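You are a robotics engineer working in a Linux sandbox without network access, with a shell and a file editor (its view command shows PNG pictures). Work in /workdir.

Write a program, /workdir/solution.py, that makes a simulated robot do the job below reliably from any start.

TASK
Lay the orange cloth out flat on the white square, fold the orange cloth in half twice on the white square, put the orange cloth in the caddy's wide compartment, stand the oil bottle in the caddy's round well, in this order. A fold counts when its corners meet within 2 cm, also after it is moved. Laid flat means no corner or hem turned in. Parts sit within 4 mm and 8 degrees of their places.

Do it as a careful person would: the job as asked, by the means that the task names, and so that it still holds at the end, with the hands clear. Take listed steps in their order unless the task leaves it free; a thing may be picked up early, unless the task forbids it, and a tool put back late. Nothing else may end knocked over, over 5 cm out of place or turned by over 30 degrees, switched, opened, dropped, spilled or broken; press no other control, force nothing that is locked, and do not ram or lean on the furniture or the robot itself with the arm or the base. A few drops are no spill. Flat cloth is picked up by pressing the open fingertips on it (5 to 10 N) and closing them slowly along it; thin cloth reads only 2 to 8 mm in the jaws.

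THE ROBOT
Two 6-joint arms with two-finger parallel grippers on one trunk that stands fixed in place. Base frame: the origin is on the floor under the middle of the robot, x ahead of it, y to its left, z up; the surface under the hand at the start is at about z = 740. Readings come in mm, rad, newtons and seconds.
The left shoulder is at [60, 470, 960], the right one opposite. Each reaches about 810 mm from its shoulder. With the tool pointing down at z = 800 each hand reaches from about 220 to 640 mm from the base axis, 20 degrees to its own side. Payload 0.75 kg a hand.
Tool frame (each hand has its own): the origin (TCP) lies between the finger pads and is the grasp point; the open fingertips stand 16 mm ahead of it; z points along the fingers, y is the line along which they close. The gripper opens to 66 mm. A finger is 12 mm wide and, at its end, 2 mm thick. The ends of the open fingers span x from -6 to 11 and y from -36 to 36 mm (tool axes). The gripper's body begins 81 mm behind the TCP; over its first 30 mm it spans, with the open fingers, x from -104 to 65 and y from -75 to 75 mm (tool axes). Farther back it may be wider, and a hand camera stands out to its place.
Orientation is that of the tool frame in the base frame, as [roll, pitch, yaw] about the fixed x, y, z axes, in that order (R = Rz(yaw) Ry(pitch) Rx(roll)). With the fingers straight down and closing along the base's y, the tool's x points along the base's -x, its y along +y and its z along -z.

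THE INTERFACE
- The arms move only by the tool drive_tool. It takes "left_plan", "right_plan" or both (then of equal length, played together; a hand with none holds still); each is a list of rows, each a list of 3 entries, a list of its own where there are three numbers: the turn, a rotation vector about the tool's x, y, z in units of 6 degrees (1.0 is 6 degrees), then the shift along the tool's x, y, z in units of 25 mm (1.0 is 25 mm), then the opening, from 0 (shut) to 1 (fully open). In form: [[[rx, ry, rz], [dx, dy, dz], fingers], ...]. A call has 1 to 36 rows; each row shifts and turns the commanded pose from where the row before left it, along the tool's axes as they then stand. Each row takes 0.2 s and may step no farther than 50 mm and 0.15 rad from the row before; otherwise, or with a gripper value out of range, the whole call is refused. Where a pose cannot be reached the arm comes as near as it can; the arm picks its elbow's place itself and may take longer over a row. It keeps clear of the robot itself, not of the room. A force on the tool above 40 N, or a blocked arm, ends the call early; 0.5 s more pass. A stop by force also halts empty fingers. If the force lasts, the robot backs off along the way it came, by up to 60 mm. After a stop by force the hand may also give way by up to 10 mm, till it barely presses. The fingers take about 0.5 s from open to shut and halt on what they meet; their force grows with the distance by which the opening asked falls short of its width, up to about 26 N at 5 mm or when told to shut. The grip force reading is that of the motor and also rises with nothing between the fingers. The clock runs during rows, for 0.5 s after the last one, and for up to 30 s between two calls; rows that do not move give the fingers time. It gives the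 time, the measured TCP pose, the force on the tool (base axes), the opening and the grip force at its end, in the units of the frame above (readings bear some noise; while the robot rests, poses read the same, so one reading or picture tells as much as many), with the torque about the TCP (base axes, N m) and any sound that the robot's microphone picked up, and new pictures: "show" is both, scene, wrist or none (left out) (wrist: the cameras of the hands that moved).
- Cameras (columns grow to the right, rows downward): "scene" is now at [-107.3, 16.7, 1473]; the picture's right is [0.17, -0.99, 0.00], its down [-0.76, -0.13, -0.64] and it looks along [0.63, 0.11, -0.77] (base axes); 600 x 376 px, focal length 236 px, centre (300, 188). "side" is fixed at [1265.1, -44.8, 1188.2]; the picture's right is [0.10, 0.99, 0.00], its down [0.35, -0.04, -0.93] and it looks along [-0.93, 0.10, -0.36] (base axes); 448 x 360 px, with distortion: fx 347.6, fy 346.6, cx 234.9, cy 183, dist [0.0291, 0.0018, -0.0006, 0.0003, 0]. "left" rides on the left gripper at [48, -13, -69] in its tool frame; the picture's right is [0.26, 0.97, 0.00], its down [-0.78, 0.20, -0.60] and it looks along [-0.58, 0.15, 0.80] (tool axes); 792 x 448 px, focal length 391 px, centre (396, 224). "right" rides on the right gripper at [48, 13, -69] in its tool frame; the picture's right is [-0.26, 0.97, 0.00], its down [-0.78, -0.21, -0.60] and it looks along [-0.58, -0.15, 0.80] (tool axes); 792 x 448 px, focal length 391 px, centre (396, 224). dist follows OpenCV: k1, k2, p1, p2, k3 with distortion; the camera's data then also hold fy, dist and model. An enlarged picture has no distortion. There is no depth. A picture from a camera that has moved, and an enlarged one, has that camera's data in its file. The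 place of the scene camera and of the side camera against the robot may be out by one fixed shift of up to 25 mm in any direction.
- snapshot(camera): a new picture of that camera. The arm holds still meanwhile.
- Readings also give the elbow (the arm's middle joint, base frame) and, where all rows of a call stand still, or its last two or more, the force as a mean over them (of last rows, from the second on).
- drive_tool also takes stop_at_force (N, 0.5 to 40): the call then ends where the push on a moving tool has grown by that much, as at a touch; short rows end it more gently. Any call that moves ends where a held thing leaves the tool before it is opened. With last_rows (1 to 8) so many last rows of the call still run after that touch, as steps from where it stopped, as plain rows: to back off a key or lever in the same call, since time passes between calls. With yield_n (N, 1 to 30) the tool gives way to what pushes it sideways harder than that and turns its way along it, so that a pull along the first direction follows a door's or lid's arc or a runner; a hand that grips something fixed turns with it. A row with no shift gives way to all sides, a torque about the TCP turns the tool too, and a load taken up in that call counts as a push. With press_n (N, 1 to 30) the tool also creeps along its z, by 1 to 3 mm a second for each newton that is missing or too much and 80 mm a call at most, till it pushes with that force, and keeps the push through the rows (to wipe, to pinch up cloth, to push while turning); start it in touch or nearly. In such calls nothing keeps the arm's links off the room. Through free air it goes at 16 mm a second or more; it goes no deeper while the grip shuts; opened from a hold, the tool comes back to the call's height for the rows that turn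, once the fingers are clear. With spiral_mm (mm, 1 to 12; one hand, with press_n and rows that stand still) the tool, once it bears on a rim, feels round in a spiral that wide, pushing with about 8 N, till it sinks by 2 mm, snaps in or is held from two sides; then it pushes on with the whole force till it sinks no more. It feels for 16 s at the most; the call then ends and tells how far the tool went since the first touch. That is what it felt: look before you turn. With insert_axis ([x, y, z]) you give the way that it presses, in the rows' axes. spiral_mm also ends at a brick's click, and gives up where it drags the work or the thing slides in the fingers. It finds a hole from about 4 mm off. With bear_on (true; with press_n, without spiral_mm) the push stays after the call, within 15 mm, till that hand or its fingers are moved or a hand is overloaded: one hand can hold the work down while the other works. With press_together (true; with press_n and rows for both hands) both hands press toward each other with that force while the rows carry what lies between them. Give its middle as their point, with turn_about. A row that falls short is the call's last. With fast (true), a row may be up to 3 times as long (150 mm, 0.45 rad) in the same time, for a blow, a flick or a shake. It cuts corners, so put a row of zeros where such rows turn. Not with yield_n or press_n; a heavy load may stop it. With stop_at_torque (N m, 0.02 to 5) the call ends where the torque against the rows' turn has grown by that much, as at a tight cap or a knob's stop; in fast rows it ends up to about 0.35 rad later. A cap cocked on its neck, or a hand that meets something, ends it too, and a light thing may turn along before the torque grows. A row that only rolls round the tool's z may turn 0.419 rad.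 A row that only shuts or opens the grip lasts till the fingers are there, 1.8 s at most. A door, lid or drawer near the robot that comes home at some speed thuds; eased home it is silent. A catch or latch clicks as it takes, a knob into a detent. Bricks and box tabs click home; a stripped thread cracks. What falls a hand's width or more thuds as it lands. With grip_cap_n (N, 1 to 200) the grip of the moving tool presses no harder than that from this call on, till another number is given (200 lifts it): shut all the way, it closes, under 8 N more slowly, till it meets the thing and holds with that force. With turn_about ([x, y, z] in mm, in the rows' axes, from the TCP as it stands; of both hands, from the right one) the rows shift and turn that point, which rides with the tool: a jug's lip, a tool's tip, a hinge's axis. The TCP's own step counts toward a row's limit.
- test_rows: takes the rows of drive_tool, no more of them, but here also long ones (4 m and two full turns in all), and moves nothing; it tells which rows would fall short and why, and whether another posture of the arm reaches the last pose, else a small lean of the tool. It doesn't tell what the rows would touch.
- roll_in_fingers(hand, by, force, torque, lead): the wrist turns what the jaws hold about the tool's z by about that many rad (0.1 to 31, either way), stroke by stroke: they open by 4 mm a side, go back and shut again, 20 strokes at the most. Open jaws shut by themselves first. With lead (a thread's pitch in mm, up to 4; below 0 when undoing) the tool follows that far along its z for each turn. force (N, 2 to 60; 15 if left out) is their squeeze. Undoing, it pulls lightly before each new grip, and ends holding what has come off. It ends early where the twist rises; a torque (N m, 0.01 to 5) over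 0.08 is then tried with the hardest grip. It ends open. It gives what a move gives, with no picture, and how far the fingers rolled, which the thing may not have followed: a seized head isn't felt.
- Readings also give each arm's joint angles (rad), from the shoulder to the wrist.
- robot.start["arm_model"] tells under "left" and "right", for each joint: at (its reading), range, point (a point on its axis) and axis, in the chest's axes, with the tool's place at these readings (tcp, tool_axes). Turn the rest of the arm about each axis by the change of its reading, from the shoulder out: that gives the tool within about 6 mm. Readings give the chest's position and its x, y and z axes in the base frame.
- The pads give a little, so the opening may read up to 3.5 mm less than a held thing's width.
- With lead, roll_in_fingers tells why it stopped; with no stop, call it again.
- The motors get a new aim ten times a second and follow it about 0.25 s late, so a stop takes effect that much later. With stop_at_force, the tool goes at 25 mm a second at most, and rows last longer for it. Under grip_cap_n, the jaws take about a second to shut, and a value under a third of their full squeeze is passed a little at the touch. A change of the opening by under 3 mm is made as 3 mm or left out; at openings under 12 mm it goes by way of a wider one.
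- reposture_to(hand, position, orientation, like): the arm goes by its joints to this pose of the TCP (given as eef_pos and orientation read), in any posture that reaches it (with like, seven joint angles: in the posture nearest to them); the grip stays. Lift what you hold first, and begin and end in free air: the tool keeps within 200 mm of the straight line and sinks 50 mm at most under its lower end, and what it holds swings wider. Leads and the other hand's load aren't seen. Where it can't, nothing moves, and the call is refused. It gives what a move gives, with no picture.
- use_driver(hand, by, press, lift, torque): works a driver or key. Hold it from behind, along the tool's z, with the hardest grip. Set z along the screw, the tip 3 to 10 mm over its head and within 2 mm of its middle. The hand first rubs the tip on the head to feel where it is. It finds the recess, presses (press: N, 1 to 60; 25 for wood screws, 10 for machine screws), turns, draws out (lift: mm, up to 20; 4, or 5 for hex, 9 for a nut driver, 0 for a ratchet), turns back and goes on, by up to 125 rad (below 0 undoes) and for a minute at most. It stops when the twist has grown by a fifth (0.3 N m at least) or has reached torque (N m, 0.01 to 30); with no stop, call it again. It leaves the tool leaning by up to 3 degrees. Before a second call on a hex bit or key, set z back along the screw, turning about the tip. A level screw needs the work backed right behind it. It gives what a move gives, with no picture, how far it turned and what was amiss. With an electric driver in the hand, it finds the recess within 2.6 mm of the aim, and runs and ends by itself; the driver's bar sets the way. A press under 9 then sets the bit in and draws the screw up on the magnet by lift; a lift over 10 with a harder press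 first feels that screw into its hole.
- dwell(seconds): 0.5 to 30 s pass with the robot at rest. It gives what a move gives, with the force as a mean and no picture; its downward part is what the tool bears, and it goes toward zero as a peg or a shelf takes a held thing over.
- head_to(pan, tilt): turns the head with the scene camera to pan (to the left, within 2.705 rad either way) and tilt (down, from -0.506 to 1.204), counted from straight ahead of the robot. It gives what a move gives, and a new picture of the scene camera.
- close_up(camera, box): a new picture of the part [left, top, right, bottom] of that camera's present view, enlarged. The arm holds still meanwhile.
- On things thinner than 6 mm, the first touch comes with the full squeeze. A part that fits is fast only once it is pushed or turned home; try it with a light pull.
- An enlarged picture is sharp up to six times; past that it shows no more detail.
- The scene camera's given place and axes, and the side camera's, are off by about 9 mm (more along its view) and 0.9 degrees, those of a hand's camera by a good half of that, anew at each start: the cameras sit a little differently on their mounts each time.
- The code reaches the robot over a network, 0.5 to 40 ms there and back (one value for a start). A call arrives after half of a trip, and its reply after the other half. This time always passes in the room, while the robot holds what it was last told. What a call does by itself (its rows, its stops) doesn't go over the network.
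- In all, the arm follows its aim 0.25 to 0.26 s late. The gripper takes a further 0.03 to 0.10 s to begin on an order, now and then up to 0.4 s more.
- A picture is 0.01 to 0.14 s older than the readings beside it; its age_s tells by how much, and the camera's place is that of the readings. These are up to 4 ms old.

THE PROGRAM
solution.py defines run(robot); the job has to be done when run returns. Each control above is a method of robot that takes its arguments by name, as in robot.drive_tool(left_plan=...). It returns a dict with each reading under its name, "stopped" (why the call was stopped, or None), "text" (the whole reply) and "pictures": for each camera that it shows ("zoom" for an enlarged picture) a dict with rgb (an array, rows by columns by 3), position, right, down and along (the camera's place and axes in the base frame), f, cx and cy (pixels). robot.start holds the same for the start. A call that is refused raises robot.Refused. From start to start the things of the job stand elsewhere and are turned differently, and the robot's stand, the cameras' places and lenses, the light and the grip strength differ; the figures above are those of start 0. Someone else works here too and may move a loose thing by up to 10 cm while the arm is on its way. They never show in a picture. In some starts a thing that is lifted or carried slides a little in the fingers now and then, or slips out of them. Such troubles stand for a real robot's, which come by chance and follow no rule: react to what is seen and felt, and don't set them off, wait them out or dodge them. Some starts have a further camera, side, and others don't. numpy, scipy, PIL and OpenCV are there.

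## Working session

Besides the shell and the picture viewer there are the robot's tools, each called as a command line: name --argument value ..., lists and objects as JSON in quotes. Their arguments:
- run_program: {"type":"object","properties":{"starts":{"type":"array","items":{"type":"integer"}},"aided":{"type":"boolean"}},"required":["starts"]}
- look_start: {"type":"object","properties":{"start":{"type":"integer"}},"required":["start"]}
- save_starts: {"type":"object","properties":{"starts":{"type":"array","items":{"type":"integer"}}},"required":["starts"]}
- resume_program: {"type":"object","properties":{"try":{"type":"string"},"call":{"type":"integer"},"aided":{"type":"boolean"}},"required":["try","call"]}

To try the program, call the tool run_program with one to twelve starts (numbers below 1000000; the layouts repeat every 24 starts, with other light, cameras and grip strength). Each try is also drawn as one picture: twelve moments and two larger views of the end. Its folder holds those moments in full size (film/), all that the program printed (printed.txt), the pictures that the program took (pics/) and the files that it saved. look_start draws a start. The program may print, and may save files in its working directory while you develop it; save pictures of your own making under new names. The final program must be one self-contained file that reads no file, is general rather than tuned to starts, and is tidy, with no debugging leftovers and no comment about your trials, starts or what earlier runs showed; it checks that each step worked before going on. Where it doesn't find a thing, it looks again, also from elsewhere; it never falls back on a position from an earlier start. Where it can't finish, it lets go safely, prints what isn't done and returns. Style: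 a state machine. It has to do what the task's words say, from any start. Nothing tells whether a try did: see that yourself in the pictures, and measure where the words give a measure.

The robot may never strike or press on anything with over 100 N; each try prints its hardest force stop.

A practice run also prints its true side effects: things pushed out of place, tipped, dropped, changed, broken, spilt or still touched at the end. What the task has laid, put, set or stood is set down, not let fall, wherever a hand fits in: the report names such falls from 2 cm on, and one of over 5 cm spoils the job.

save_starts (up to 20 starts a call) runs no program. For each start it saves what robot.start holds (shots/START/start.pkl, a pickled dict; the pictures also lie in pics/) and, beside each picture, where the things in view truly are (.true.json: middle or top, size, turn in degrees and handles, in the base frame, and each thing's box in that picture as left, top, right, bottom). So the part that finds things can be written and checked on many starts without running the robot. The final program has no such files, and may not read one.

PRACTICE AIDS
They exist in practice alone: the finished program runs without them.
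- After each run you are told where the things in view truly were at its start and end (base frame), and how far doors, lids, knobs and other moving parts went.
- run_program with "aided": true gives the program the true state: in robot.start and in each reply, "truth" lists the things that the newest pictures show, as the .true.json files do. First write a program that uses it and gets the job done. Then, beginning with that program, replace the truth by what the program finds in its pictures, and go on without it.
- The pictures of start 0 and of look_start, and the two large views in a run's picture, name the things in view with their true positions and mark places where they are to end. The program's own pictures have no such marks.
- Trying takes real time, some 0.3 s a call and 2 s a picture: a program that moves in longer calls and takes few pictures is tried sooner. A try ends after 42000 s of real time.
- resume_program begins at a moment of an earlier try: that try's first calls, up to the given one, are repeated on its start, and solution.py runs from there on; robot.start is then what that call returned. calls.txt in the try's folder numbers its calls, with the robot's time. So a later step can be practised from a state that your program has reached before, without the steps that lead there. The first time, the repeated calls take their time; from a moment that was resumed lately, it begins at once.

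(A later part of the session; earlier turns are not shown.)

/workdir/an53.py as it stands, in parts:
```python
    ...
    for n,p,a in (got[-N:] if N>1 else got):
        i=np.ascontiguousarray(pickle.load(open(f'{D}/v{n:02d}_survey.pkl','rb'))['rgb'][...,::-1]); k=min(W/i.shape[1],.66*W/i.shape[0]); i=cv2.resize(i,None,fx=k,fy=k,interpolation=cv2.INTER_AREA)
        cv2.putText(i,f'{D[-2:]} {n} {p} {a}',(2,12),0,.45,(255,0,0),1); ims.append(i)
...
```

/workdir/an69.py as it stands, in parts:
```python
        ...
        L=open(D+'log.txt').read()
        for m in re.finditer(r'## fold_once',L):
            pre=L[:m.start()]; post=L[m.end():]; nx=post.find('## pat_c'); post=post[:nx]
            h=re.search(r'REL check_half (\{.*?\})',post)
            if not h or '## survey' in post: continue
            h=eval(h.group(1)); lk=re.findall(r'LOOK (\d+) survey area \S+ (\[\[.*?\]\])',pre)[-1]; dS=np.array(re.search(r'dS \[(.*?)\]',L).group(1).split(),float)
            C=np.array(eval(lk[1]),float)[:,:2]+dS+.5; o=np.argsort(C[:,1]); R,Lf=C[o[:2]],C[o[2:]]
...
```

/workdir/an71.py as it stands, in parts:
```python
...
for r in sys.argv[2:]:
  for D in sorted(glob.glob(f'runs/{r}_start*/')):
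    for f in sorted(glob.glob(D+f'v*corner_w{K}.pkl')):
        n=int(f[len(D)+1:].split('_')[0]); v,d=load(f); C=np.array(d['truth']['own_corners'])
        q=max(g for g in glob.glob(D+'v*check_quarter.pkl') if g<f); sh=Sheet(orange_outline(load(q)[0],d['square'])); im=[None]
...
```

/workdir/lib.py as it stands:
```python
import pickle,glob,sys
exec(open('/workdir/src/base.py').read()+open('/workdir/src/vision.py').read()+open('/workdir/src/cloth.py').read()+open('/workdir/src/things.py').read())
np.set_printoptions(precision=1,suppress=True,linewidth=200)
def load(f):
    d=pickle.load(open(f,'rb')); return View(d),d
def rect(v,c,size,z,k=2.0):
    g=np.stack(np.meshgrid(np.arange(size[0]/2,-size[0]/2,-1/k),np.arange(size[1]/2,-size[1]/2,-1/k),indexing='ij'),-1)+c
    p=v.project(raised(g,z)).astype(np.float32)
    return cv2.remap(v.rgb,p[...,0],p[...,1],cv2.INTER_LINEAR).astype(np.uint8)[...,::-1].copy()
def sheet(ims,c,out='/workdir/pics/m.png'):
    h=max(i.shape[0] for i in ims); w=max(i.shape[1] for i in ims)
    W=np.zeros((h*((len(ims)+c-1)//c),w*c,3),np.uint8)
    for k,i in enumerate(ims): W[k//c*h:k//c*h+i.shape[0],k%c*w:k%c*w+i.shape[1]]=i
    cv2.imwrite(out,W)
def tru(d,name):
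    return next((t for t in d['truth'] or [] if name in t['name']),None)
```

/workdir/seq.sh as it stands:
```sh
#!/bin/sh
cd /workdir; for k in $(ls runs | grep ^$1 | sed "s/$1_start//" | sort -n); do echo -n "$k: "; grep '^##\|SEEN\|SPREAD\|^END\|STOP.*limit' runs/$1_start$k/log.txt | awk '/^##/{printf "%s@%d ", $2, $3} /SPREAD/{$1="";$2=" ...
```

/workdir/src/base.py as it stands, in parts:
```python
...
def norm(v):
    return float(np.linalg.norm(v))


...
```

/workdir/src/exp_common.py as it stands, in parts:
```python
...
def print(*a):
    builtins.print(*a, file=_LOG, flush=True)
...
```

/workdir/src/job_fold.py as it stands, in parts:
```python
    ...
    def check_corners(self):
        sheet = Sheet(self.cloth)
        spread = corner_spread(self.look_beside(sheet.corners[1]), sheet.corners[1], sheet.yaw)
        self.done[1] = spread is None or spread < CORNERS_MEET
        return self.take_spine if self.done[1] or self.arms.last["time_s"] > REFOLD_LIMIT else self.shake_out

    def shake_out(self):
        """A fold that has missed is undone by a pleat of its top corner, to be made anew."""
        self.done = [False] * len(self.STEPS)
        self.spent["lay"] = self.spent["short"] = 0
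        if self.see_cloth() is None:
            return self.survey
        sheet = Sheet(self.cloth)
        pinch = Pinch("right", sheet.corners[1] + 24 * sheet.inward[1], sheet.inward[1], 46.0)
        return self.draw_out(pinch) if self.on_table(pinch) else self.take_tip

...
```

```bash
cd /workdir; cat > an72.py <<'EOF'
# an72.py RUNS: strip error vs quarter spread
import re,glob,sys,numpy as np
rows=[]
for r in sys.argv[1:]:
    for D in sorted(glob.glob(f'runs/{r}_start*/')):
        L=open(D+'log.txt').read()
        for m in re.finditer(r'## fold_once (\S+) call (\d+)',L):
            post=L[m.end():]; nx=post.find('## fold_once'); post=post[:nx] if nx>0 else post
            h=re.search(r'REL check_half (\{.*?\})',post); q=re.search(r'REL check_quarter (\{.*?\}) max (\d+)',post)
            if not h or not q: continue
            h=eval(h.group(1)); Q=eval(q.group(1)); R=np.array(h['Tr']); Lf=np.array(h['Tl'])-h['Bl']; s=re.search(r'REL check_stowed .*? max (\d+)',post)
            rows.append((max(np.linalg.norm(R[:2]),np.linalg.norm(Lf[:2])),f'{r}/{D[14:-1]}:{m.group(2)}',R,Lf,Q,int(q.group(2)),s and s.group(1)))
rows.sort(key=lambda r:r[0])
for e,n,R,Lf,Q,q,s in rows: print('%2d %-11s R%-13s L%-13s q%3d s%-4s'%(e,n,R,Lf,q,s), ' '.join(k+str(v).replace(' ','') for k,v in Q.items()) if q>20 else '')
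EOF
python3 an72.py 056 057 060 061 062
```

```text
 4 056/47:149  R[3 1 2]       L[-1 -4  8]    q  7 s9    
 4 060/48:168  R[2 3 8]       L[ 4 -1  0]    q 12 s14   
 4 057/37:103  R[ 1 -1  6]    L[3 3 8]       q 14 s9    
 4 060/57:71   R[-1 -3  9]    L[ 3 -3  1]    q 11 s8    
 4 061/61:132  R[ 0  4 13]    L[ 3 -3  3]    q 19 sNone 
 5 056/26:198  R[ 4 -4  3]    L[-1 -3 14]    q 12 s52   
 5 057/28:84   R[2 0 9]       L[4 4 2]       q 14 s13   
 5 057/34:202  R[ 2 -4  1]    L[ 3 -5  0]    q 17 s17   
 5 061/69:198  R[ 2 -4  7]    L[ 3 -5  6]    q 14 sNone 
 5 062/79:108  R[3 5 1]       L[ 3  3 14]    q 19 sNone 
 6 060/54:188  R[ 3 -2  2]    L[ 0 -6  9]    q 15 s12   
 6 057/26:89   R[ 1  6 10]    L[3 1 0]       q 16 s16   
 6 061/64:277  R[-1 -2  0]    L[ 1 -6  1]    q 13 s15   
 6 061/67:271  R[ 4 -4  3]    L[ 1 -6 10]    q  9 s10   
 6 056/36:120  R[6 2 2]       L[4 2 3]       q 30 s24   Tr[5,1,2] Tl[-7,-8,5] Bl[-2,22,4]
 6 056/45:170  R[-1 -2  9]    L[ 2 -6  4]    q  7 s9    
 6 061/60:82   R[4 5 2]       L[ 0 -3 10]    q 10 sNone 
 6 061/66:234  R[5 4 1]       L[2 6 0]       q 28 s31   Tr[5,4,1] Tl[-6,-2,9] Bl[-3,26,9]
 7 060/49:130  R[ 6  2 -1]    L[1 7 2]       q 14 s14   
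 7 060/58:71   R[-1 -4  5]    L[ 5 -5  0]    q  7 s7    
 7 057/24:117  R[5 5 0]       L[6 4 4]       q 17 s15   
 7 062/79:205  R[ 5 -3  3]    L[ 2 -7 17]    q 10 s9    
 7 060/55:99   R[ 7 -3  1]    L[ 3 -7 10]    q 18 s18   
 7 061/62:71   R[6 5 7]       L[ 2 -1  2]    q 13 sNone 
 8 062/75:94   R[ 4 -4  2]    L[ 8 -2 -1]    q 13 s9    
 8 061/69:350  R[5 4 0]       L[3 8 5]       q 16 s13   
 8 062/77:215  R[ 2 -2 10]    L[ 8 -3  8]    q  9 s9    
 8 062/78:79   R[ 7  5 12]    L[-2  0  9]    q 15 sNone 
 8 061/63:110  R[ 8 -4  3]    L[ 5 -4 -1]    q  7 sNone 
 8 061/67:67   R[8 4 6]       L[ 1  1 13]    q 12 sNone 
 9 057/25:169  R[2 7 1]       L[ 9  1 11]    q 11 s12   
 9 057/36:103  R[ 9 -1  2]    L[2 2 1]       q 13 s12   
 9 057/27:72   R[7 6 0]       L[6 1 2]       q  6 s9    
 9 057/47:99   R[ 3 -4  2]    L[-2 -9 15]    q 11 s23   
 9 061/61:242  R[ 4  9 15]    L[1 1 9]       q 14 s16   
10 061/65:226  R[7 2 3]       L[10  2 -6]    q 13 s14   
10 061/71:127  R[ 0 -4 11]    L[  2 -10   6] q 14 sNone 
10 060/52:156  R[7 8 9]       L[7 5 1]       q 15 s15   
10 061/66:105  R[ 0 -3  1]    L[ 8 -7  4]    q 12 sNone 
11 061/62:216  R[ 0 -3 16]    L[  0 -11  13] q 17 sNone 
11 060/59:173  R[-2 11 11]    L[ 2  0 17]    q 27 s34   Tr[2,5,7] Tl[-2,-6,1] Bl[7,15,16]
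11 062/73:139  R[3 4 4]       L[10  5  7]    q 14 s12   
11 057/32:124  R[ 1  1 14]    L[  3 -11  -2] q 11 s11   
11 062/74:136  R[11 -4  1]    L[ 0 -3 12]    q 18 sNone 
12 056/28:133  R[ 8 -3  5]    L[  4 -12  19] q 24 s19   Tr[7,-4,3] Tl[-1,14,3] Bl[2,7,23]
13 056/27:95   R[0 2 2]       L[13  2 16]    q 18 s10   
13 061/60:304  R[ 4 -4  2]    L[ -5 -13  15] q 25 sNone Tr[2,-4,3] Tl[-20,8,3] Bl[-6,-8,5]
14 061/65:109  R[ 4 13  5]    L[-9 11  7]    q 45 sNone Tr[4,11,0] Tl[-15,-14,-3] Bl[1,28,4]
14 061/70:268  R[-9 11  5]    L[ 2 -6 18]    q 39 sNone Tr[-7,8,11] Tl[26,14,0] Bl[28,26,9]
15 056/37:218  R[-7 14 19]    L[ 8  7 -4]    q 23 s29   Tr[-5,7,13] Tl[-13,-1,16] Bl[-4,20,10]
16 061/70:147  R[ 2  6 18]    L[15 -6  2]    q 16 sNone 
17 056/33:182  R[ 2 17 17]    L[ 3 -2  0]    q 24 s25   Tr[1,15,13] Tl[-8,5,23] Bl[-3,9,23]
17 062/72:268  R[ 3 -9  4]    L[ 10 -14   6] q 36 sNone Tr[-3,-13,4] Tl[-24,-10,3] Bl[-20,-30,0]
17 062/78:240  R[15  9 10]    L[3 4 8]       q 27 sNone Tr[17,7,0] Tl[15,4,3] Bl[18,17,11]
18 060/51:162  R[18  1 -9]    L[6 5 3]       q 16 s17   
18 061/64:105  R[-15 -10  -2] L[ 5 -8  0]    q 25 sNone Tr[-11,-9,-1] Tl[8,2,5] Bl[11,0,7]
18 061/63:245  R[ 15 -11  28] L[ -9 -15  20] q 25 s7    Tr[20,-16,3] Tl[15,-18,4] Bl[16,-19,7]
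18 062/80:133  R[ 6 18 17]    L[ 0  8 10]    q 33 sNone Tr[9,21,6] Tl[18,-3,7] Bl[26,15,14]
19 056/25:144  R[ 2 11  4]    L[-15  12  14] q 29 s42   Tr[1,10,2] Tl[-15,-15,0] Bl[-5,6,16]
21 062/81:264  R[ -9 -19  -3] L[  4 -12   1] q 30 sNone Tr[-10,-14,-4] Tl[8,10,2] Bl[8,0,7]
21 057/45:214  R[ 19 -10   8] L[ 3 -4 14]    q 31 s26   Tr[16,-11,8] Tl[25,6,3] Bl[25,9,16]
22 056/34:217  R[21 -7  8]    L[-1 -6 16]    q 24 s22   Tr[14,-15,4] Tl[-3,2,2] Bl[7,-11,15]
24 061/68:218  R[-10  11  23] L[17 17  2]    q 27 s22   Tr[-1,2,7] Tl[-6,-11,4] Bl[-10,16,8]
24 061/71:355  R[-18 -17  -7] L[ -1 -20  12] q 41 sNone Tr[-19,-16,-8] Tl[1,20,-6] Bl[8,3,1]
34 056/24:130  R[4 6 4]       L[29 19  2]    q 84 s36   Tr[2,6,4] Tl[-15,55,20] Bl[-34,74,22]
39 062/81:69   R[38 12  1]    L[ 4 14  6]    q 52 sNone Tr[36,9,0] Tl[39,2,0] Bl[45,27,6]
46 062/82:156  R[  7 -17   0] L[ 26 -38   6] q 27 sNone Tr[7,-17,0] Tl[-13,-3,5] Bl[-17,-16,14]
56 061/62:375  R[ 48 -30   0] L[ 2  1 11]    q 61 s49   Tr[46,-32,0] Tl[53,-21,0] Bl[59,-13,9]
61 062/83:95   R[ 48 -39   3] L[ 5 -3  0]    q 62 s16   Tr[47,-40,0] Tl[35,-51,4] Bl[39,-48,8]
67 060/53:100  R[ 4 -8  0]    L[63 25  0]    q111 s19   Tr[2,-9,-1] Tl[4,-8,8] Bl[-71,72,23]
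```

```bash
cd /workdir; cat > an73.py <<'EOF'
# an73.py RUNS: the hang of fold 1 vs the strip error
from lib import *
import re
rows=[]
for r in sys.argv[1:]:
    for D in sorted(glob.glob(f'runs/{r}_start*/')):
        L=open(D+'log.txt').read()
        for m in re.finditer(r'## fold_once (\S+) call (\d+)',L):
            pre=L[:m.start()]; post=L[m.end():]; nx=post.find('## pat_c'); post=post[:nx]
            h=re.search(r'REL check_half (\{.*?\})',post)
            if not h or '## survey' in post: continue
            h=eval(h.group(1)); R=np.array(h['Tr']); Lf=np.array(h['Tl'])-h['Bl']
            lk=re.findall(r'LOOK (\d+) survey area \S+ (\[\[.*?\]\])',pre)[-1]; C=np.array(eval(lk[1]),float)
            o=np.argsort(C[:,1]); r_,l_=o[:2],o[2:]; r_=r_[np.argsort(C[r_,0])]; l_=l_[np.argsort(C[l_,0])]; ids=[r_[0],r_[1],l_[0],l_[1]]
            n=int(re.search(r'LOOK (\d+) hang',post).group(1)); v,d=load(D+f'v{n:02d}_hang.pkl'); H=np.array(d['truth']['own_corners'])+np.r_[d['dS'],0]
            P=[d['hands'][k][0] for k in ('right','right','left','left')]
            rel=[H[i]-p for i,p in zip(ids,P)]; wd=(norm(C[ids[0]]-C[ids[2]])+norm(C[ids[1]]-C[ids[3]]))/2
            rows.append((max(norm(R[:2]),norm(Lf[:2])),f'{r}/{D[14:-1]}:{n}',R,Lf,rel,norm(P[0]-P[2]),wd,C[ids,2]-741,v))
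rows.sort(key=lambda r:r[0]); f=lambda a:'(%3d,%3d,%4d)'%tuple(a)
for e,n,R,Lf,rel,sp,wd,z,v in rows: print('%2d %-10s R(%3d,%3d) L(%3d,%3d) Br%s Tr%s Bl%s Tl%s slack%3d z%s'%(e,n,*R[:2],*Lf[:2],*map(f,rel),wd-sp,z.astype(int)))
ims=[]
for r in rows[:6]+rows[-24:]:
    im=cv2.resize(np.ascontiguousarray(r[-1].rgb.astype(np.uint8)[...,::-1]),None,fx=.55,fy=.55,interpolation=cv2.INTER_AREA); cv2.putText(im,'%s %d'%(r[1],r[0]),(2,14),0,.5,(255,0,0),1); ims.append(im)
sheet(ims,6)
EOF
python3 an73.py 056 057 060 061 062 | cut -c1-150
```

```text
 4 056/47:24  R(  3,  1) L( -1, -4) Br(  1,-18,-134) Tr(  9,-22,-134) Bl(  0, 12,-134) Tl( 22,  7,-129) slack 29 z[0 3 0 8]
 4 060/48:28  R(  2,  3) L(  4, -1) Br(  3, -3,-141) Tr(  9, -4,-140) Bl( -8, 11,-139) Tl(  0, 11,-138) slack 16 z[0 8 5 0]
 4 057/37:17  R(  1, -1) L(  3,  3) Br( 26, -6,-133) Tr( 39, -9,-133) Bl( -1,  1,-144) Tl( 14,  4,-144) slack 23 z[0 6 0 7]
 4 060/57:11  R( -1, -3) L(  3, -3) Br(-23,-10,-141) Tr( 20,-13,-142) Bl( -2, 10,-145) Tl(  8,  8,-143) slack 26 z[6 6 0 0]
 4 061/61:21  R(  0,  4) L(  3, -3) Br(-10,-20,-127) Tr( 14,-15,-127) Bl(-14,  8,-131) Tl( -1,  4,-131) slack 22 z[13 11  0  3]
 5 056/26:35  R(  4, -4) L( -1, -3) Br(-20,-10,-128) Tr( 20,-16,-131) Bl(-27,  0,-127) Tl(  6,  8,-124) slack 22 z[ 0  0  3 12]
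 5 057/28:15  R(  2,  0) L(  4,  4) Br(  0,-14,-143) Tr( 31, -7,-137) Bl( -8,  0,-147) Tl(  4,  5,-148) slack 18 z[ 0 11  1  0]
 5 057/34:30  R(  2, -4) L(  3, -5) Br(-10,-20,-145) Tr( 10,-24,-144) Bl( -2, 15,-146) Tl(  5,  9,-146) slack 37 z[4 0 6 0]
 5 061/69:29  R(  2, -4) L(  3, -5) Br(  5, -4,-131) Tr( 15,-10,-133) Bl(-13,  8,-131) Tl(  0,  5,-131) slack 18 z[0 8 3 6]
 5 062/79:16  R(  3,  5) L(  3,  3) Br(-11,-13,-134) Tr(  3, -8,-131) Bl(-20,  6,-129) Tl(  4,  8,-130) slack 18 z[ 3  0  6 10]
 6 060/54:31  R(  3, -2) L(  0, -6) Br(  6, -1,-130) Tr( 12,-10,-133) Bl(-24, 12,-126) Tl( 13,  0,-128) slack 14 z[0 0 6 8]
 6 057/26:13  R(  1,  6) L(  3,  1) Br(  0, -9,-145) Tr( 24, -4,-138) Bl(-16, 10,-138) Tl( -8, 12,-137) slack 20 z[5 9 0 0]
 6 061/64:48  R( -1, -2) L(  1, -6) Br( -2, -3,-145) Tr(  1, -9,-144) Bl(-24,  5,-136) Tl(  8, 11,-136) slack 19 z[ 5  0 11  0]
 6 061/67:48  R(  4, -4) L(  1, -6) Br(-15,-12,-138) Tr(  3,-18,-140) Bl( -8,  3,-141) Tl( 13, -1,-139) slack 17 z[0 1 0 8]
 6 056/36:18  R(  6,  2) L(  4,  2) Br( -8,-20,-135) Tr( 23,-22,-130) Bl(  1,  8,-132) Tl(  7, 11,-132) slack 33 z[1 1 0 1]
 6 056/45:26  R( -1, -2) L(  2, -6) Br(-15, -9,-140) Tr( 12,-12,-135) Bl(  1,  6,-144) Tl( 18, -4,-142) slack 17 z[ 4 12  0  9]
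 6 061/60:13  R(  4,  5) L(  0, -3) Br( -4,-14,-135) Tr(  4,-11,-133) Bl(  3, 16,-132) Tl( 15, 11,-127) slack 29 z[ 7  0  0 13]
 6 061/66:41  R(  5,  4) L(  2,  6) Br(-16,-22,-142) Tr(  0,-19,-140) Bl( -6,  7,-145) Tl(  5, 16,-144) slack 34 z[5 0 6 0]
 7 060/49:21  R(  6,  2) L(  1,  7) Br(  6, -9,-140) Tr( 23, -3,-138) Bl(-21,  0,-139) Tl( -6,  9,-136) slack 15 z[0 0 7 0]
 7 060/58:11  R( -1, -4) L(  5, -5) Br( -5,-17,-142) Tr( 18,-19,-136) Bl(-17, 16,-143) Tl(  3, 10,-145) slack 34 z[ 0 10  5  0]
 7 057/24:19  R(  5,  5) L(  6,  4) Br( -3, -8,-140) Tr( -2, -3,-135) Bl(-12,  7,-138) Tl(  2, 13,-143) slack 18 z[0 0 0 0]
 7 062/79:32  R(  5, -3) L(  2, -7) Br(-28, -1,-126) Tr( 15, -7,-130) Bl(-12,  2,-130) Tl( 13, -3,-127) slack 13 z[ 0  1  2 17]
 7 060/55:15  R(  7, -3) L(  3, -7) Br(-14,-13,-137) Tr(  0,-15,-142) Bl(-11, 14,-137) Tl(  5,  8,-138) slack 24 z[0 0 9 8]
 7 061/62:11  R(  6,  5) L(  2, -1) Br(-11,-16,-129) Tr(  0,-14,-131) Bl(-14,  6,-131) Tl( -1, 10,-128) slack 20 z[7 2 0 2]
 8 062/75:15  R(  4, -4) L(  8, -2) Br(-13, -5,-130) Tr( -5,-11,-134) Bl(-10,  4,-130) Tl( -6,  6,-133) slack 17 z[7 0 0 0]
 8 061/69:56  R(  5,  4) L(  3,  8) Br(-12,-10,-130) Tr(  2, -7,-131) Bl(-22,  0,-130) Tl(  2,  9,-131) slack 16 z[0 7 2 5]
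 8 062/77:34  R(  2, -2) L(  8, -3) Br( -8, -7,-142) Tr( 17, -4,-140) Bl(-26, 12,-137) Tl(  3, 13,-139) slack 22 z[6 7 0 8]
 8 062/78:12  R(  7,  5) L( -2,  0) Br(-26,-16,-136) Tr(  0,-18,-136) Bl(-21,  8,-142) Tl( -3,  8,-134) slack 28 z[0 9 4 2]
 8 061/63:18  R(  8, -4) L(  5, -4) Br( -3,-10,-128) Tr(  8,-14,-134) Bl(-14,  2,-131) Tl(  5,  5,-130) slack 19 z[0 6 0 0]
 8 061/67:11  R(  8,  4) L(  1,  1) Br( -4,-10,-140) Tr( 20, -4,-140) Bl(-10,  3,-144) Tl(  6,  5,-137) slack 15 z[8 3 3 9]
 9 057/25:27  R(  2,  7) L(  9,  1) Br(-15,-12,-132) Tr(  4, -2,-130) Bl(  3,  2,-123) Tl( 16,  5,-129) slack 14 z[ 1  0  0 10]
 9 057/36:16  R(  9, -1) L(  2,  2) Br(-12,-17,-138) Tr( 18,-19,-143) Bl(-11,  7,-145) Tl(  0, 11,-143) slack 30 z[0 0 7 0]
 9 057/27:11  R(  7,  6) L(  6,  1) Br( -4,-12,-132) Tr(  2, -4,-132) Bl( -2,  6,-131) Tl( -1,  5,-133) slack 19 z[3 0 0 0]
 9 057/47:15  R(  3, -4) L( -2, -9) Br(  0,-12,-136) Tr( -1,-18,-135) Bl( -6, 10,-133) Tl( 29,  7,-123) slack 27 z[ 0  0  0 15]
 9 061/61:41  R(  4,  9) L(  1,  1) Br(  7,-10,-135) Tr( 23, -2,-137) Bl( -6,  5,-141) Tl( 10,  7,-136) slack 14 z[ 2 12  1 11]
10 061/65:39  R(  7,  2) L( 10,  2) Br(  4,-10,-137) Tr( 10, -8,-140) Bl(-25,  9,-133) Tl(-20,  8,-140) slack 21 z[2 0 5 0]
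10 061/71:17  R(  0, -4) L(  2,-10) Br( -2,-14,-135) Tr( 14,-19,-133) Bl( -6, 14,-131) Tl(  7,  6,-130) slack 27 z[9 0 0 6]
10 060/52:26  R(  7,  8) L(  7,  5) Br( -6,-10,-140) Tr( 14, -4,-140) Bl( -9,  1,-137) Tl( 13, 13,-138) slack 18 z[2 7 0 1]
10 061/66:17  R(  0, -3) L(  8, -7) Br(  2,-12,-148) Tr( 10,-14,-145) Bl(-23, 14,-144) Tl( 11, 13,-138) slack 30 z[0 0 4 2]
11 061/62:37  R(  0, -3) L(  0,-11) Br( -2,-12,-128) Tr( 12,-15,-128) Bl(-21,  2,-130) Tl(  5, -1,-127) slack 13 z[ 6  9  1 12]
11 060/59:33  R( -2, 11) L(  2,  0) Br(  0,-13,-132) Tr( 10,  0,-130) Bl(-17,  7,-130) Tl( 10,  8,-132) slack 14 z[ 0  9 10 10]
11 062/73:22  R(  3,  4) L( 10,  5) Br( -2,-11,-129) Tr(  4, -9,-128) Bl( -9,  1,-127) Tl( -4, 12,-133) slack 16 z[3 0 5 0]
11 057/32:19  R(  1,  1) L(  3,-11) Br(-11, -4,-140) Tr(  9, -3,-139) Bl(-32,  6,-135) Tl(-22, -5,-131) slack 16 z[ 5 11  0  0]
11 062/74:18  R( 11, -4) L(  0, -3) Br( -6, -3,-136) Tr(  8,-11,-143) Bl( -1, 12,-136) Tl( 16,  6,-130) slack 18 z[3 0 9 8]
12 056/28:21  R(  8, -3) L(  4,-12) Br(-19,-12,-137) Tr( -1,-19,-141) Bl(-13,  4,-138) Tl( 13, -4,-134) slack 18 z[ 0  2  1 17]
13 056/27:15  R(  0,  2) L( 13,  2) Br( -1,-12,-145) Tr(  7, -7,-140) Bl( 13,  0,-137) Tl( 25,  6,-138) slack 18 z[0 0 0 9]
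13 061/60:54  R(  4, -4) L( -5,-13) Br(  6,-11,-130) Tr( 23,-19,-129) Bl(  5, 16,-130) Tl( 31,  2,-120) slack 27 z[ 2  3  0 16]
14 061/65:17  R(  4, 13) L( -9, 11) Br( 22, -7,-139) Tr( 25, -1,-137) Bl(-10,  1,-138) Tl(  7, 13,-129) slack 18 z[ 0  7  0 11]
14 061/70:47  R( -9, 11) L(  2, -6) Br(  5,-18,-136) Tr( 20, -5,-114) Bl( -4,  5,-129) Tl( 15, -4,-131) slack 19 z[ 0  7  3 12]
15 056/37:39  R( -7, 14) L(  8,  7) Br(-27,-17,-138) Tr( 20,  4,-132) Bl(  0,  7,-137) Tl(  9, 14,-137) slack 24 z[ 8 17  0  1]
16 061/70:25  R(  2,  6) L( 15, -6) Br( -8,-11,-138) Tr( 19, -3,-140) Bl( -4,  3,-139) Tl(  7,  0,-139) slack 15 z[6 9 3 4]
17 056/33:30  R(  2, 17) L(  3, -2) Br( -5, -8,-133) Tr( 22,  7,-131) Bl(  2,  4,-129) Tl(  3,  6,-128) slack  8 z[6 3 0 4]
17 062/72:47  R(  3, -9) L( 10,-14) Br( -6, -9,-128) Tr( 15,-20,-131) Bl(  1, 16,-119) Tl( 30,-12,-124) slack 16 z[7 2 0 3]
17 062/78:39  R( 15,  9) L(  3,  4) Br( -9,-18,-128) Tr( 26, -7,-128) Bl(-25,  0,-126) Tl(  7,  6,-130) slack 13 z[10  6 15 10]
18 060/51:27  R( 18,  1) L(  6,  5) Br(-10, -8,-139) Tr(-12, -1,-138) Bl(-25,  1,-139) Tl(  6,  7,-143) slack 15 z[0 0 0 6]
18 061/64:16  R(-15,-10) L(  5, -8) Br(  0,-13,-144) Tr( -3,-21,-139) Bl( -3, 14,-138) Tl(  2,  9,-139) slack 29 z[0 0 2 0]
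18 061/63:41  R( 15,-11) L( -9,-15) Br(-26, -8,-136) Tr( 19,-12,-141) Bl( -9,  4,-143) Tl( 13, -7,-134) slack 17 z[11  5  0 20]
18 062/80:22  R(  6, 18) L(  0,  8) Br( -4,-15,-127) Tr( 17,  2,-119) Bl(-28, -2,-128) Tl( 18,  0,-126) slack 15 z[ 2 15  7 14]
19 056/25:23  R(  2, 11) L(-15, 12) Br(-17,-12,-132) Tr(  1, -3,-131) Bl( -7,  5,-130) Tl( 17, 18,-115) slack 19 z[7 0 6 5]
21 062/81:45  R( -9,-19) L(  4,-12) Br(-15, -4,-140) Tr( -1,-23,-138) Bl(-23, 10,-135) Tl(  2,  5,-138) slack 23 z[ 4  3 11  0]
21 057/45:30  R( 19,-10) L(  3, -4) Br( -2, -7,-139) Tr( 10,-14,-139) Bl(-13,  4,-140) Tl( 11,  2,-140) slack 18 z[ 0  9  9 11]
22 056/34:34  R( 21, -7) L( -1, -6) Br(  6,  2,-121) Tr( 10,-19,-134) Bl(-12, 15,-136) Tl(  8, 12,-134) slack 32 z[ 0  0  3 12]
24 061/68:33  R(-10, 11) L( 17, 17) Br( -1,-18,-143) Tr( 39, -1,-132) Bl( -6,  6,-140) Tl(  2, 14,-142) slack 22 z[ 0 22  2  6]
24 061/71:57  R(-18,-17) L( -1,-20) Br(-26, -4,-147) Tr(-21,-23,-123) Bl(-20, 22,-129) Tl( 13,  0,-125) slack 30 z[ 5  0  0 11]
34 056/24:22  R(  4,  6) L( 29, 19) Br( -5,-15,-133) Tr(  2, -5,-134) Bl(-35,  0,-121) Tl( 22, 12,-126) slack 25 z[1 1 1 5]
39 062/81:11  R( 38, 12) L(  4, 14) Br( -6,-21,-119) Tr( 14,-11,-131) Bl(-25,  2,-127) Tl( -6, 12,-131) slack 24 z[0 2 6 6]
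46 062/82:23  R(  7,-17) L( 26,-38) Br( -4, -8,-132) Tr( 10,-19,-135) Bl(-21, 30,-116) Tl(  9, -1,-119) slack 28 z[ 5  1  0 13]
56 061/62:66  R( 48,-30) L(  2,  1) Br(-39, -5, -99) Tr(-14,-14,-135) Bl(-15,  2,-131) Tl(  5,  8,-127) slack 21 z[13  0  5  8]
61 062/83:14  R( 48,-39) L(  5, -3) Br(-34,  1,-137) Tr(  0,-13,-142) Bl(-33,  0,-136) Tl( -2,  8,-140) slack 18 z[18  5 11  0]
67 060/53:16  R(  4, -8) L( 63, 25) Br(  8, -5,-134) Tr( 25,-12,-140) Bl(-38,  8,-117) Tl( -5, 12,-144) slack 25 z[0 2 0 0]
```

View /workdir/pics/m.png

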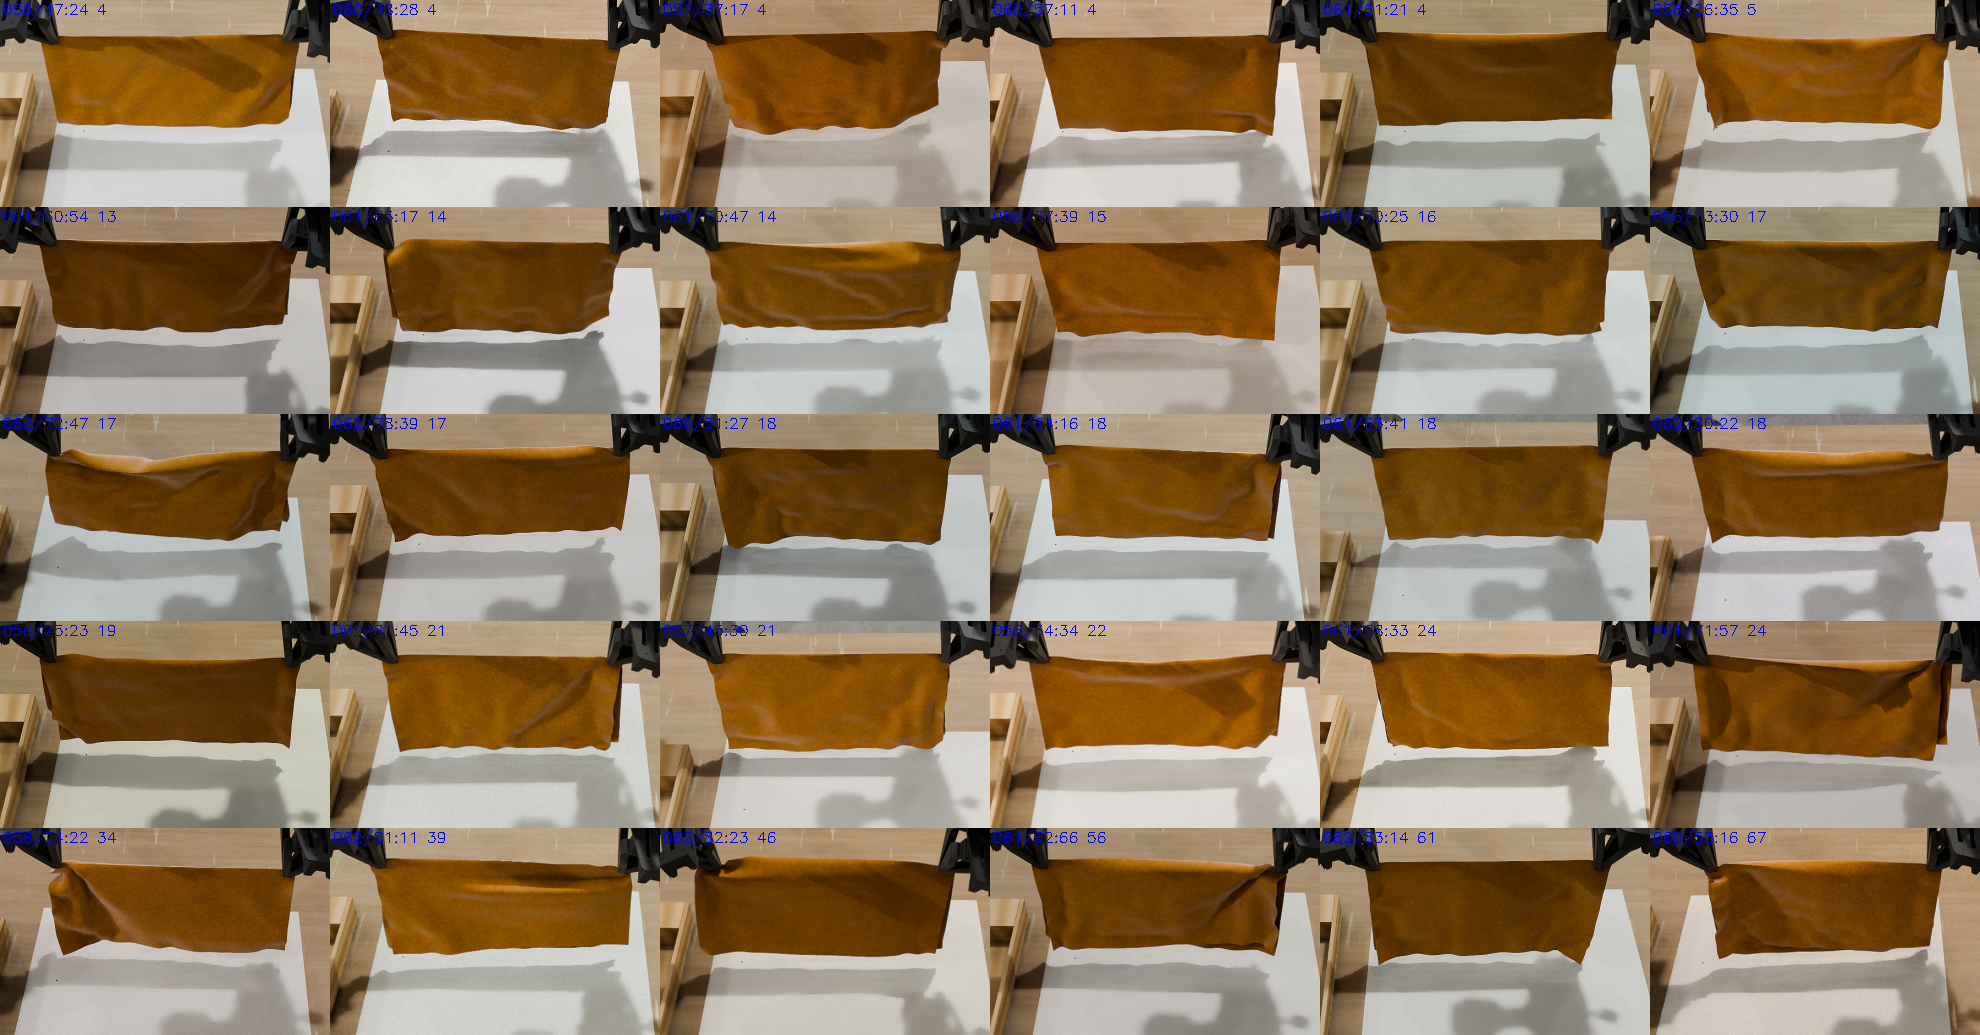

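```bash
cd /workdir; cat > an74.py <<'EOF'
# an74.py RUNS: the flat cloth before fold 1, worst strips last
from lib import *
import re
rows=[]
for r in sys.argv[1:]:
    for D in sorted(glob.glob(f'runs/{r}_start*/')):
        L=open(D+'log.txt').read()
        for m in re.finditer(r'## fold_once (\S+) call (\d+)',L):
            pre=L[:m.start()]; post=L[m.end():]; nx=post.find('## pat_c'); post=post[:nx]
            h=re.search(r'REL check_half (\{.*?\})',post)
            if not h or '## survey' in post: continue
            h=eval(h.group(1)); R=np.array(h['Tr']); Lf=np.array(h['Tl'])-h['Bl']
            n=int(re.findall(r'LOOK (\d+) survey area',pre)[-1]); v,d=load(D+f'v{n:02d}_survey.pkl')
            seq=''.join({'lay_toward':'T','lay_away':'A','take_tip':'p','shake_out':'|','tug':'g'}.get(s,'') for s in re.findall(r'## (\w+)',pre))
            rows.append((max(norm(R[:2]),norm(Lf[:2])),f'{r}/{D[14:-1]}',R,Lf,seq,v,d))
rows.sort(key=lambda r:r[0]); print(' '.join('%d:%s'%(r[0],r[4]) for r in rows))
ims=[]
for e,n,R,Lf,seq,v,d in rows[-21:]:
    C=np.array(d['truth']['own_corners'])+np.r_[d['dS'],0]; c=C[:,:2].mean(0); im=rect(v,c,(360,360),741,.8); im=np.clip(im*(200/np.percentile(im,97)),0,255).astype(np.uint8)
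    for p in C: cv2.putText(im,'%d'%(p[2]-741),(int((c[1]+180-p[1])*.8)-5,int((c[0]+180-p[0])*.8)+4),0,.45,(255,0,0),1)
    cv2.putText(im,'%s R%d,%d L%d,%d'%(n,*R[:2],*Lf[:2]),(40,140),0,.45,(0,0,0),1); cv2.putText(im,seq,(40,160),0,.45,(0,0,0),1); ims.append(im)
sheet(ims,7)
EOF
python3 an74.py 056 057 060 061 062
```

```text
4:ppAAAAAg 4:pppppTTAA 4:ppTA 4:pAg 4:ppTAA 5:pAAAApppAAA 5:ppTT 5:ppTTTTAgAg 5:pppTTAAAg 5:ppTTA 6:pTppTpTA 6:pTTg 6:pTTAg|ppppTTg 6:pTg|pppTpTAg 6:pAAgAg 6:ppAAgAAg 6:pTAg 6:ppTAg|ppTg 7:ppAAA 7:pTg 7:ppTAA 7:ppTTA|TAg 7:pTTAA 7:pTA 8:pppTg 8:pppTTAAAg|pppTg 8:pppTpTpppTgA 8:pT 8:ppTTA 8:pTg 9:ppppTAA 9:pTTAg 9:pTg 9:ppTAg 9:ppTAA|Tg 10:pppTA|TA 10:ppTTAgg 10:pppppTTA 10:ppTAg 11:pTA|ppTA 11:ppppTppTA 11:ppTTA 11:ppppTgg 11:pTTTAAg 12:ppAAAA 13:pATA 13:pTAg|ppTpTpTgA 14:pppTA 14:ppppTpTg|TAg 15:ppAppppATAA 16:ppppTpTg 17:ppppApAAA 17:ppppTAppTppTpTT 17:pT|ppppTA 18:pppTpAA 18:pTTAg 18:ppTTA|TTgg 18:pppTTAg 19:ppApAA 21:pTA|ppppTpTTg 21:pppppTTAAAg 22:ppAAAAATAg 24:ppppTAAAAAg 24:ppTTAgg|ppppTpTTg 34:ppppAAA 39:pTA 46:pTgAAAg 56:pTA|ppTA|ppTA 61:pTA 67:ppAA
```

View /workdir/pics/m.png

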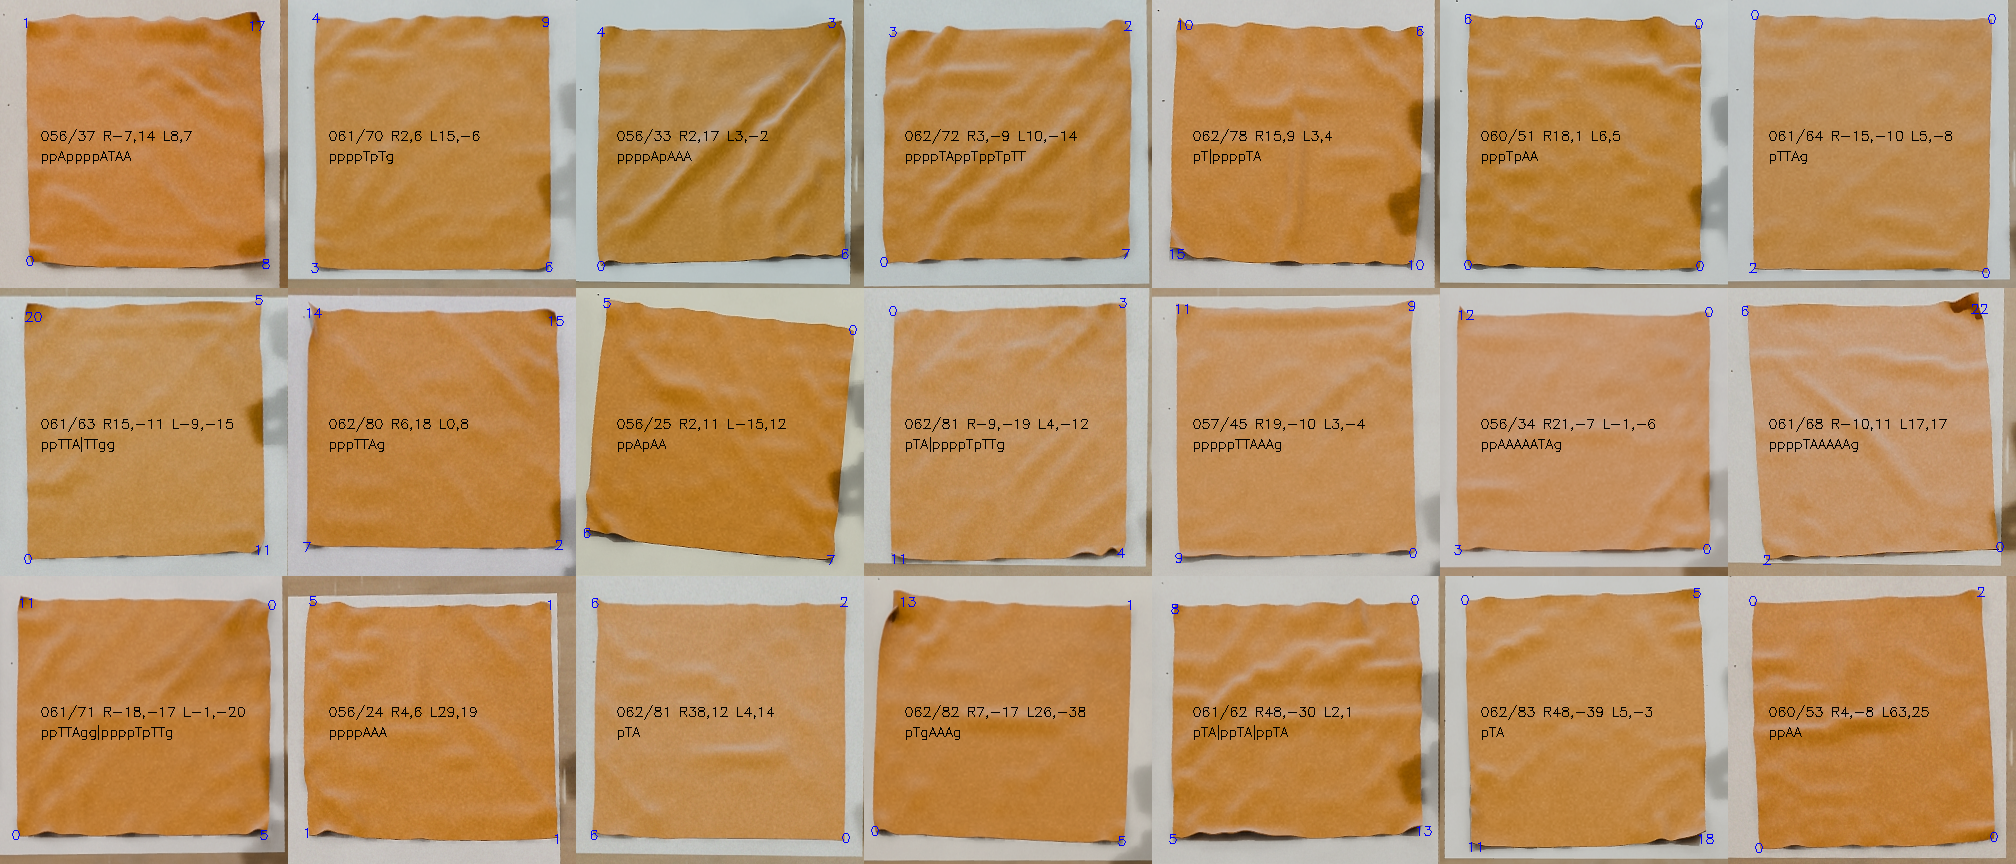

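```bash
cd /workdir; sed -i 's/for r in rows\[:6\]+rows\[-24:\]:/for r in eval(__import__("os").environ.get("SEL","rows[:6]+rows[-24:]")):/' an73.py; SEL="rows[6:42]" python3 an73.py 056 057 060 061 062 >/dev/null
```

```text
(no output)
```

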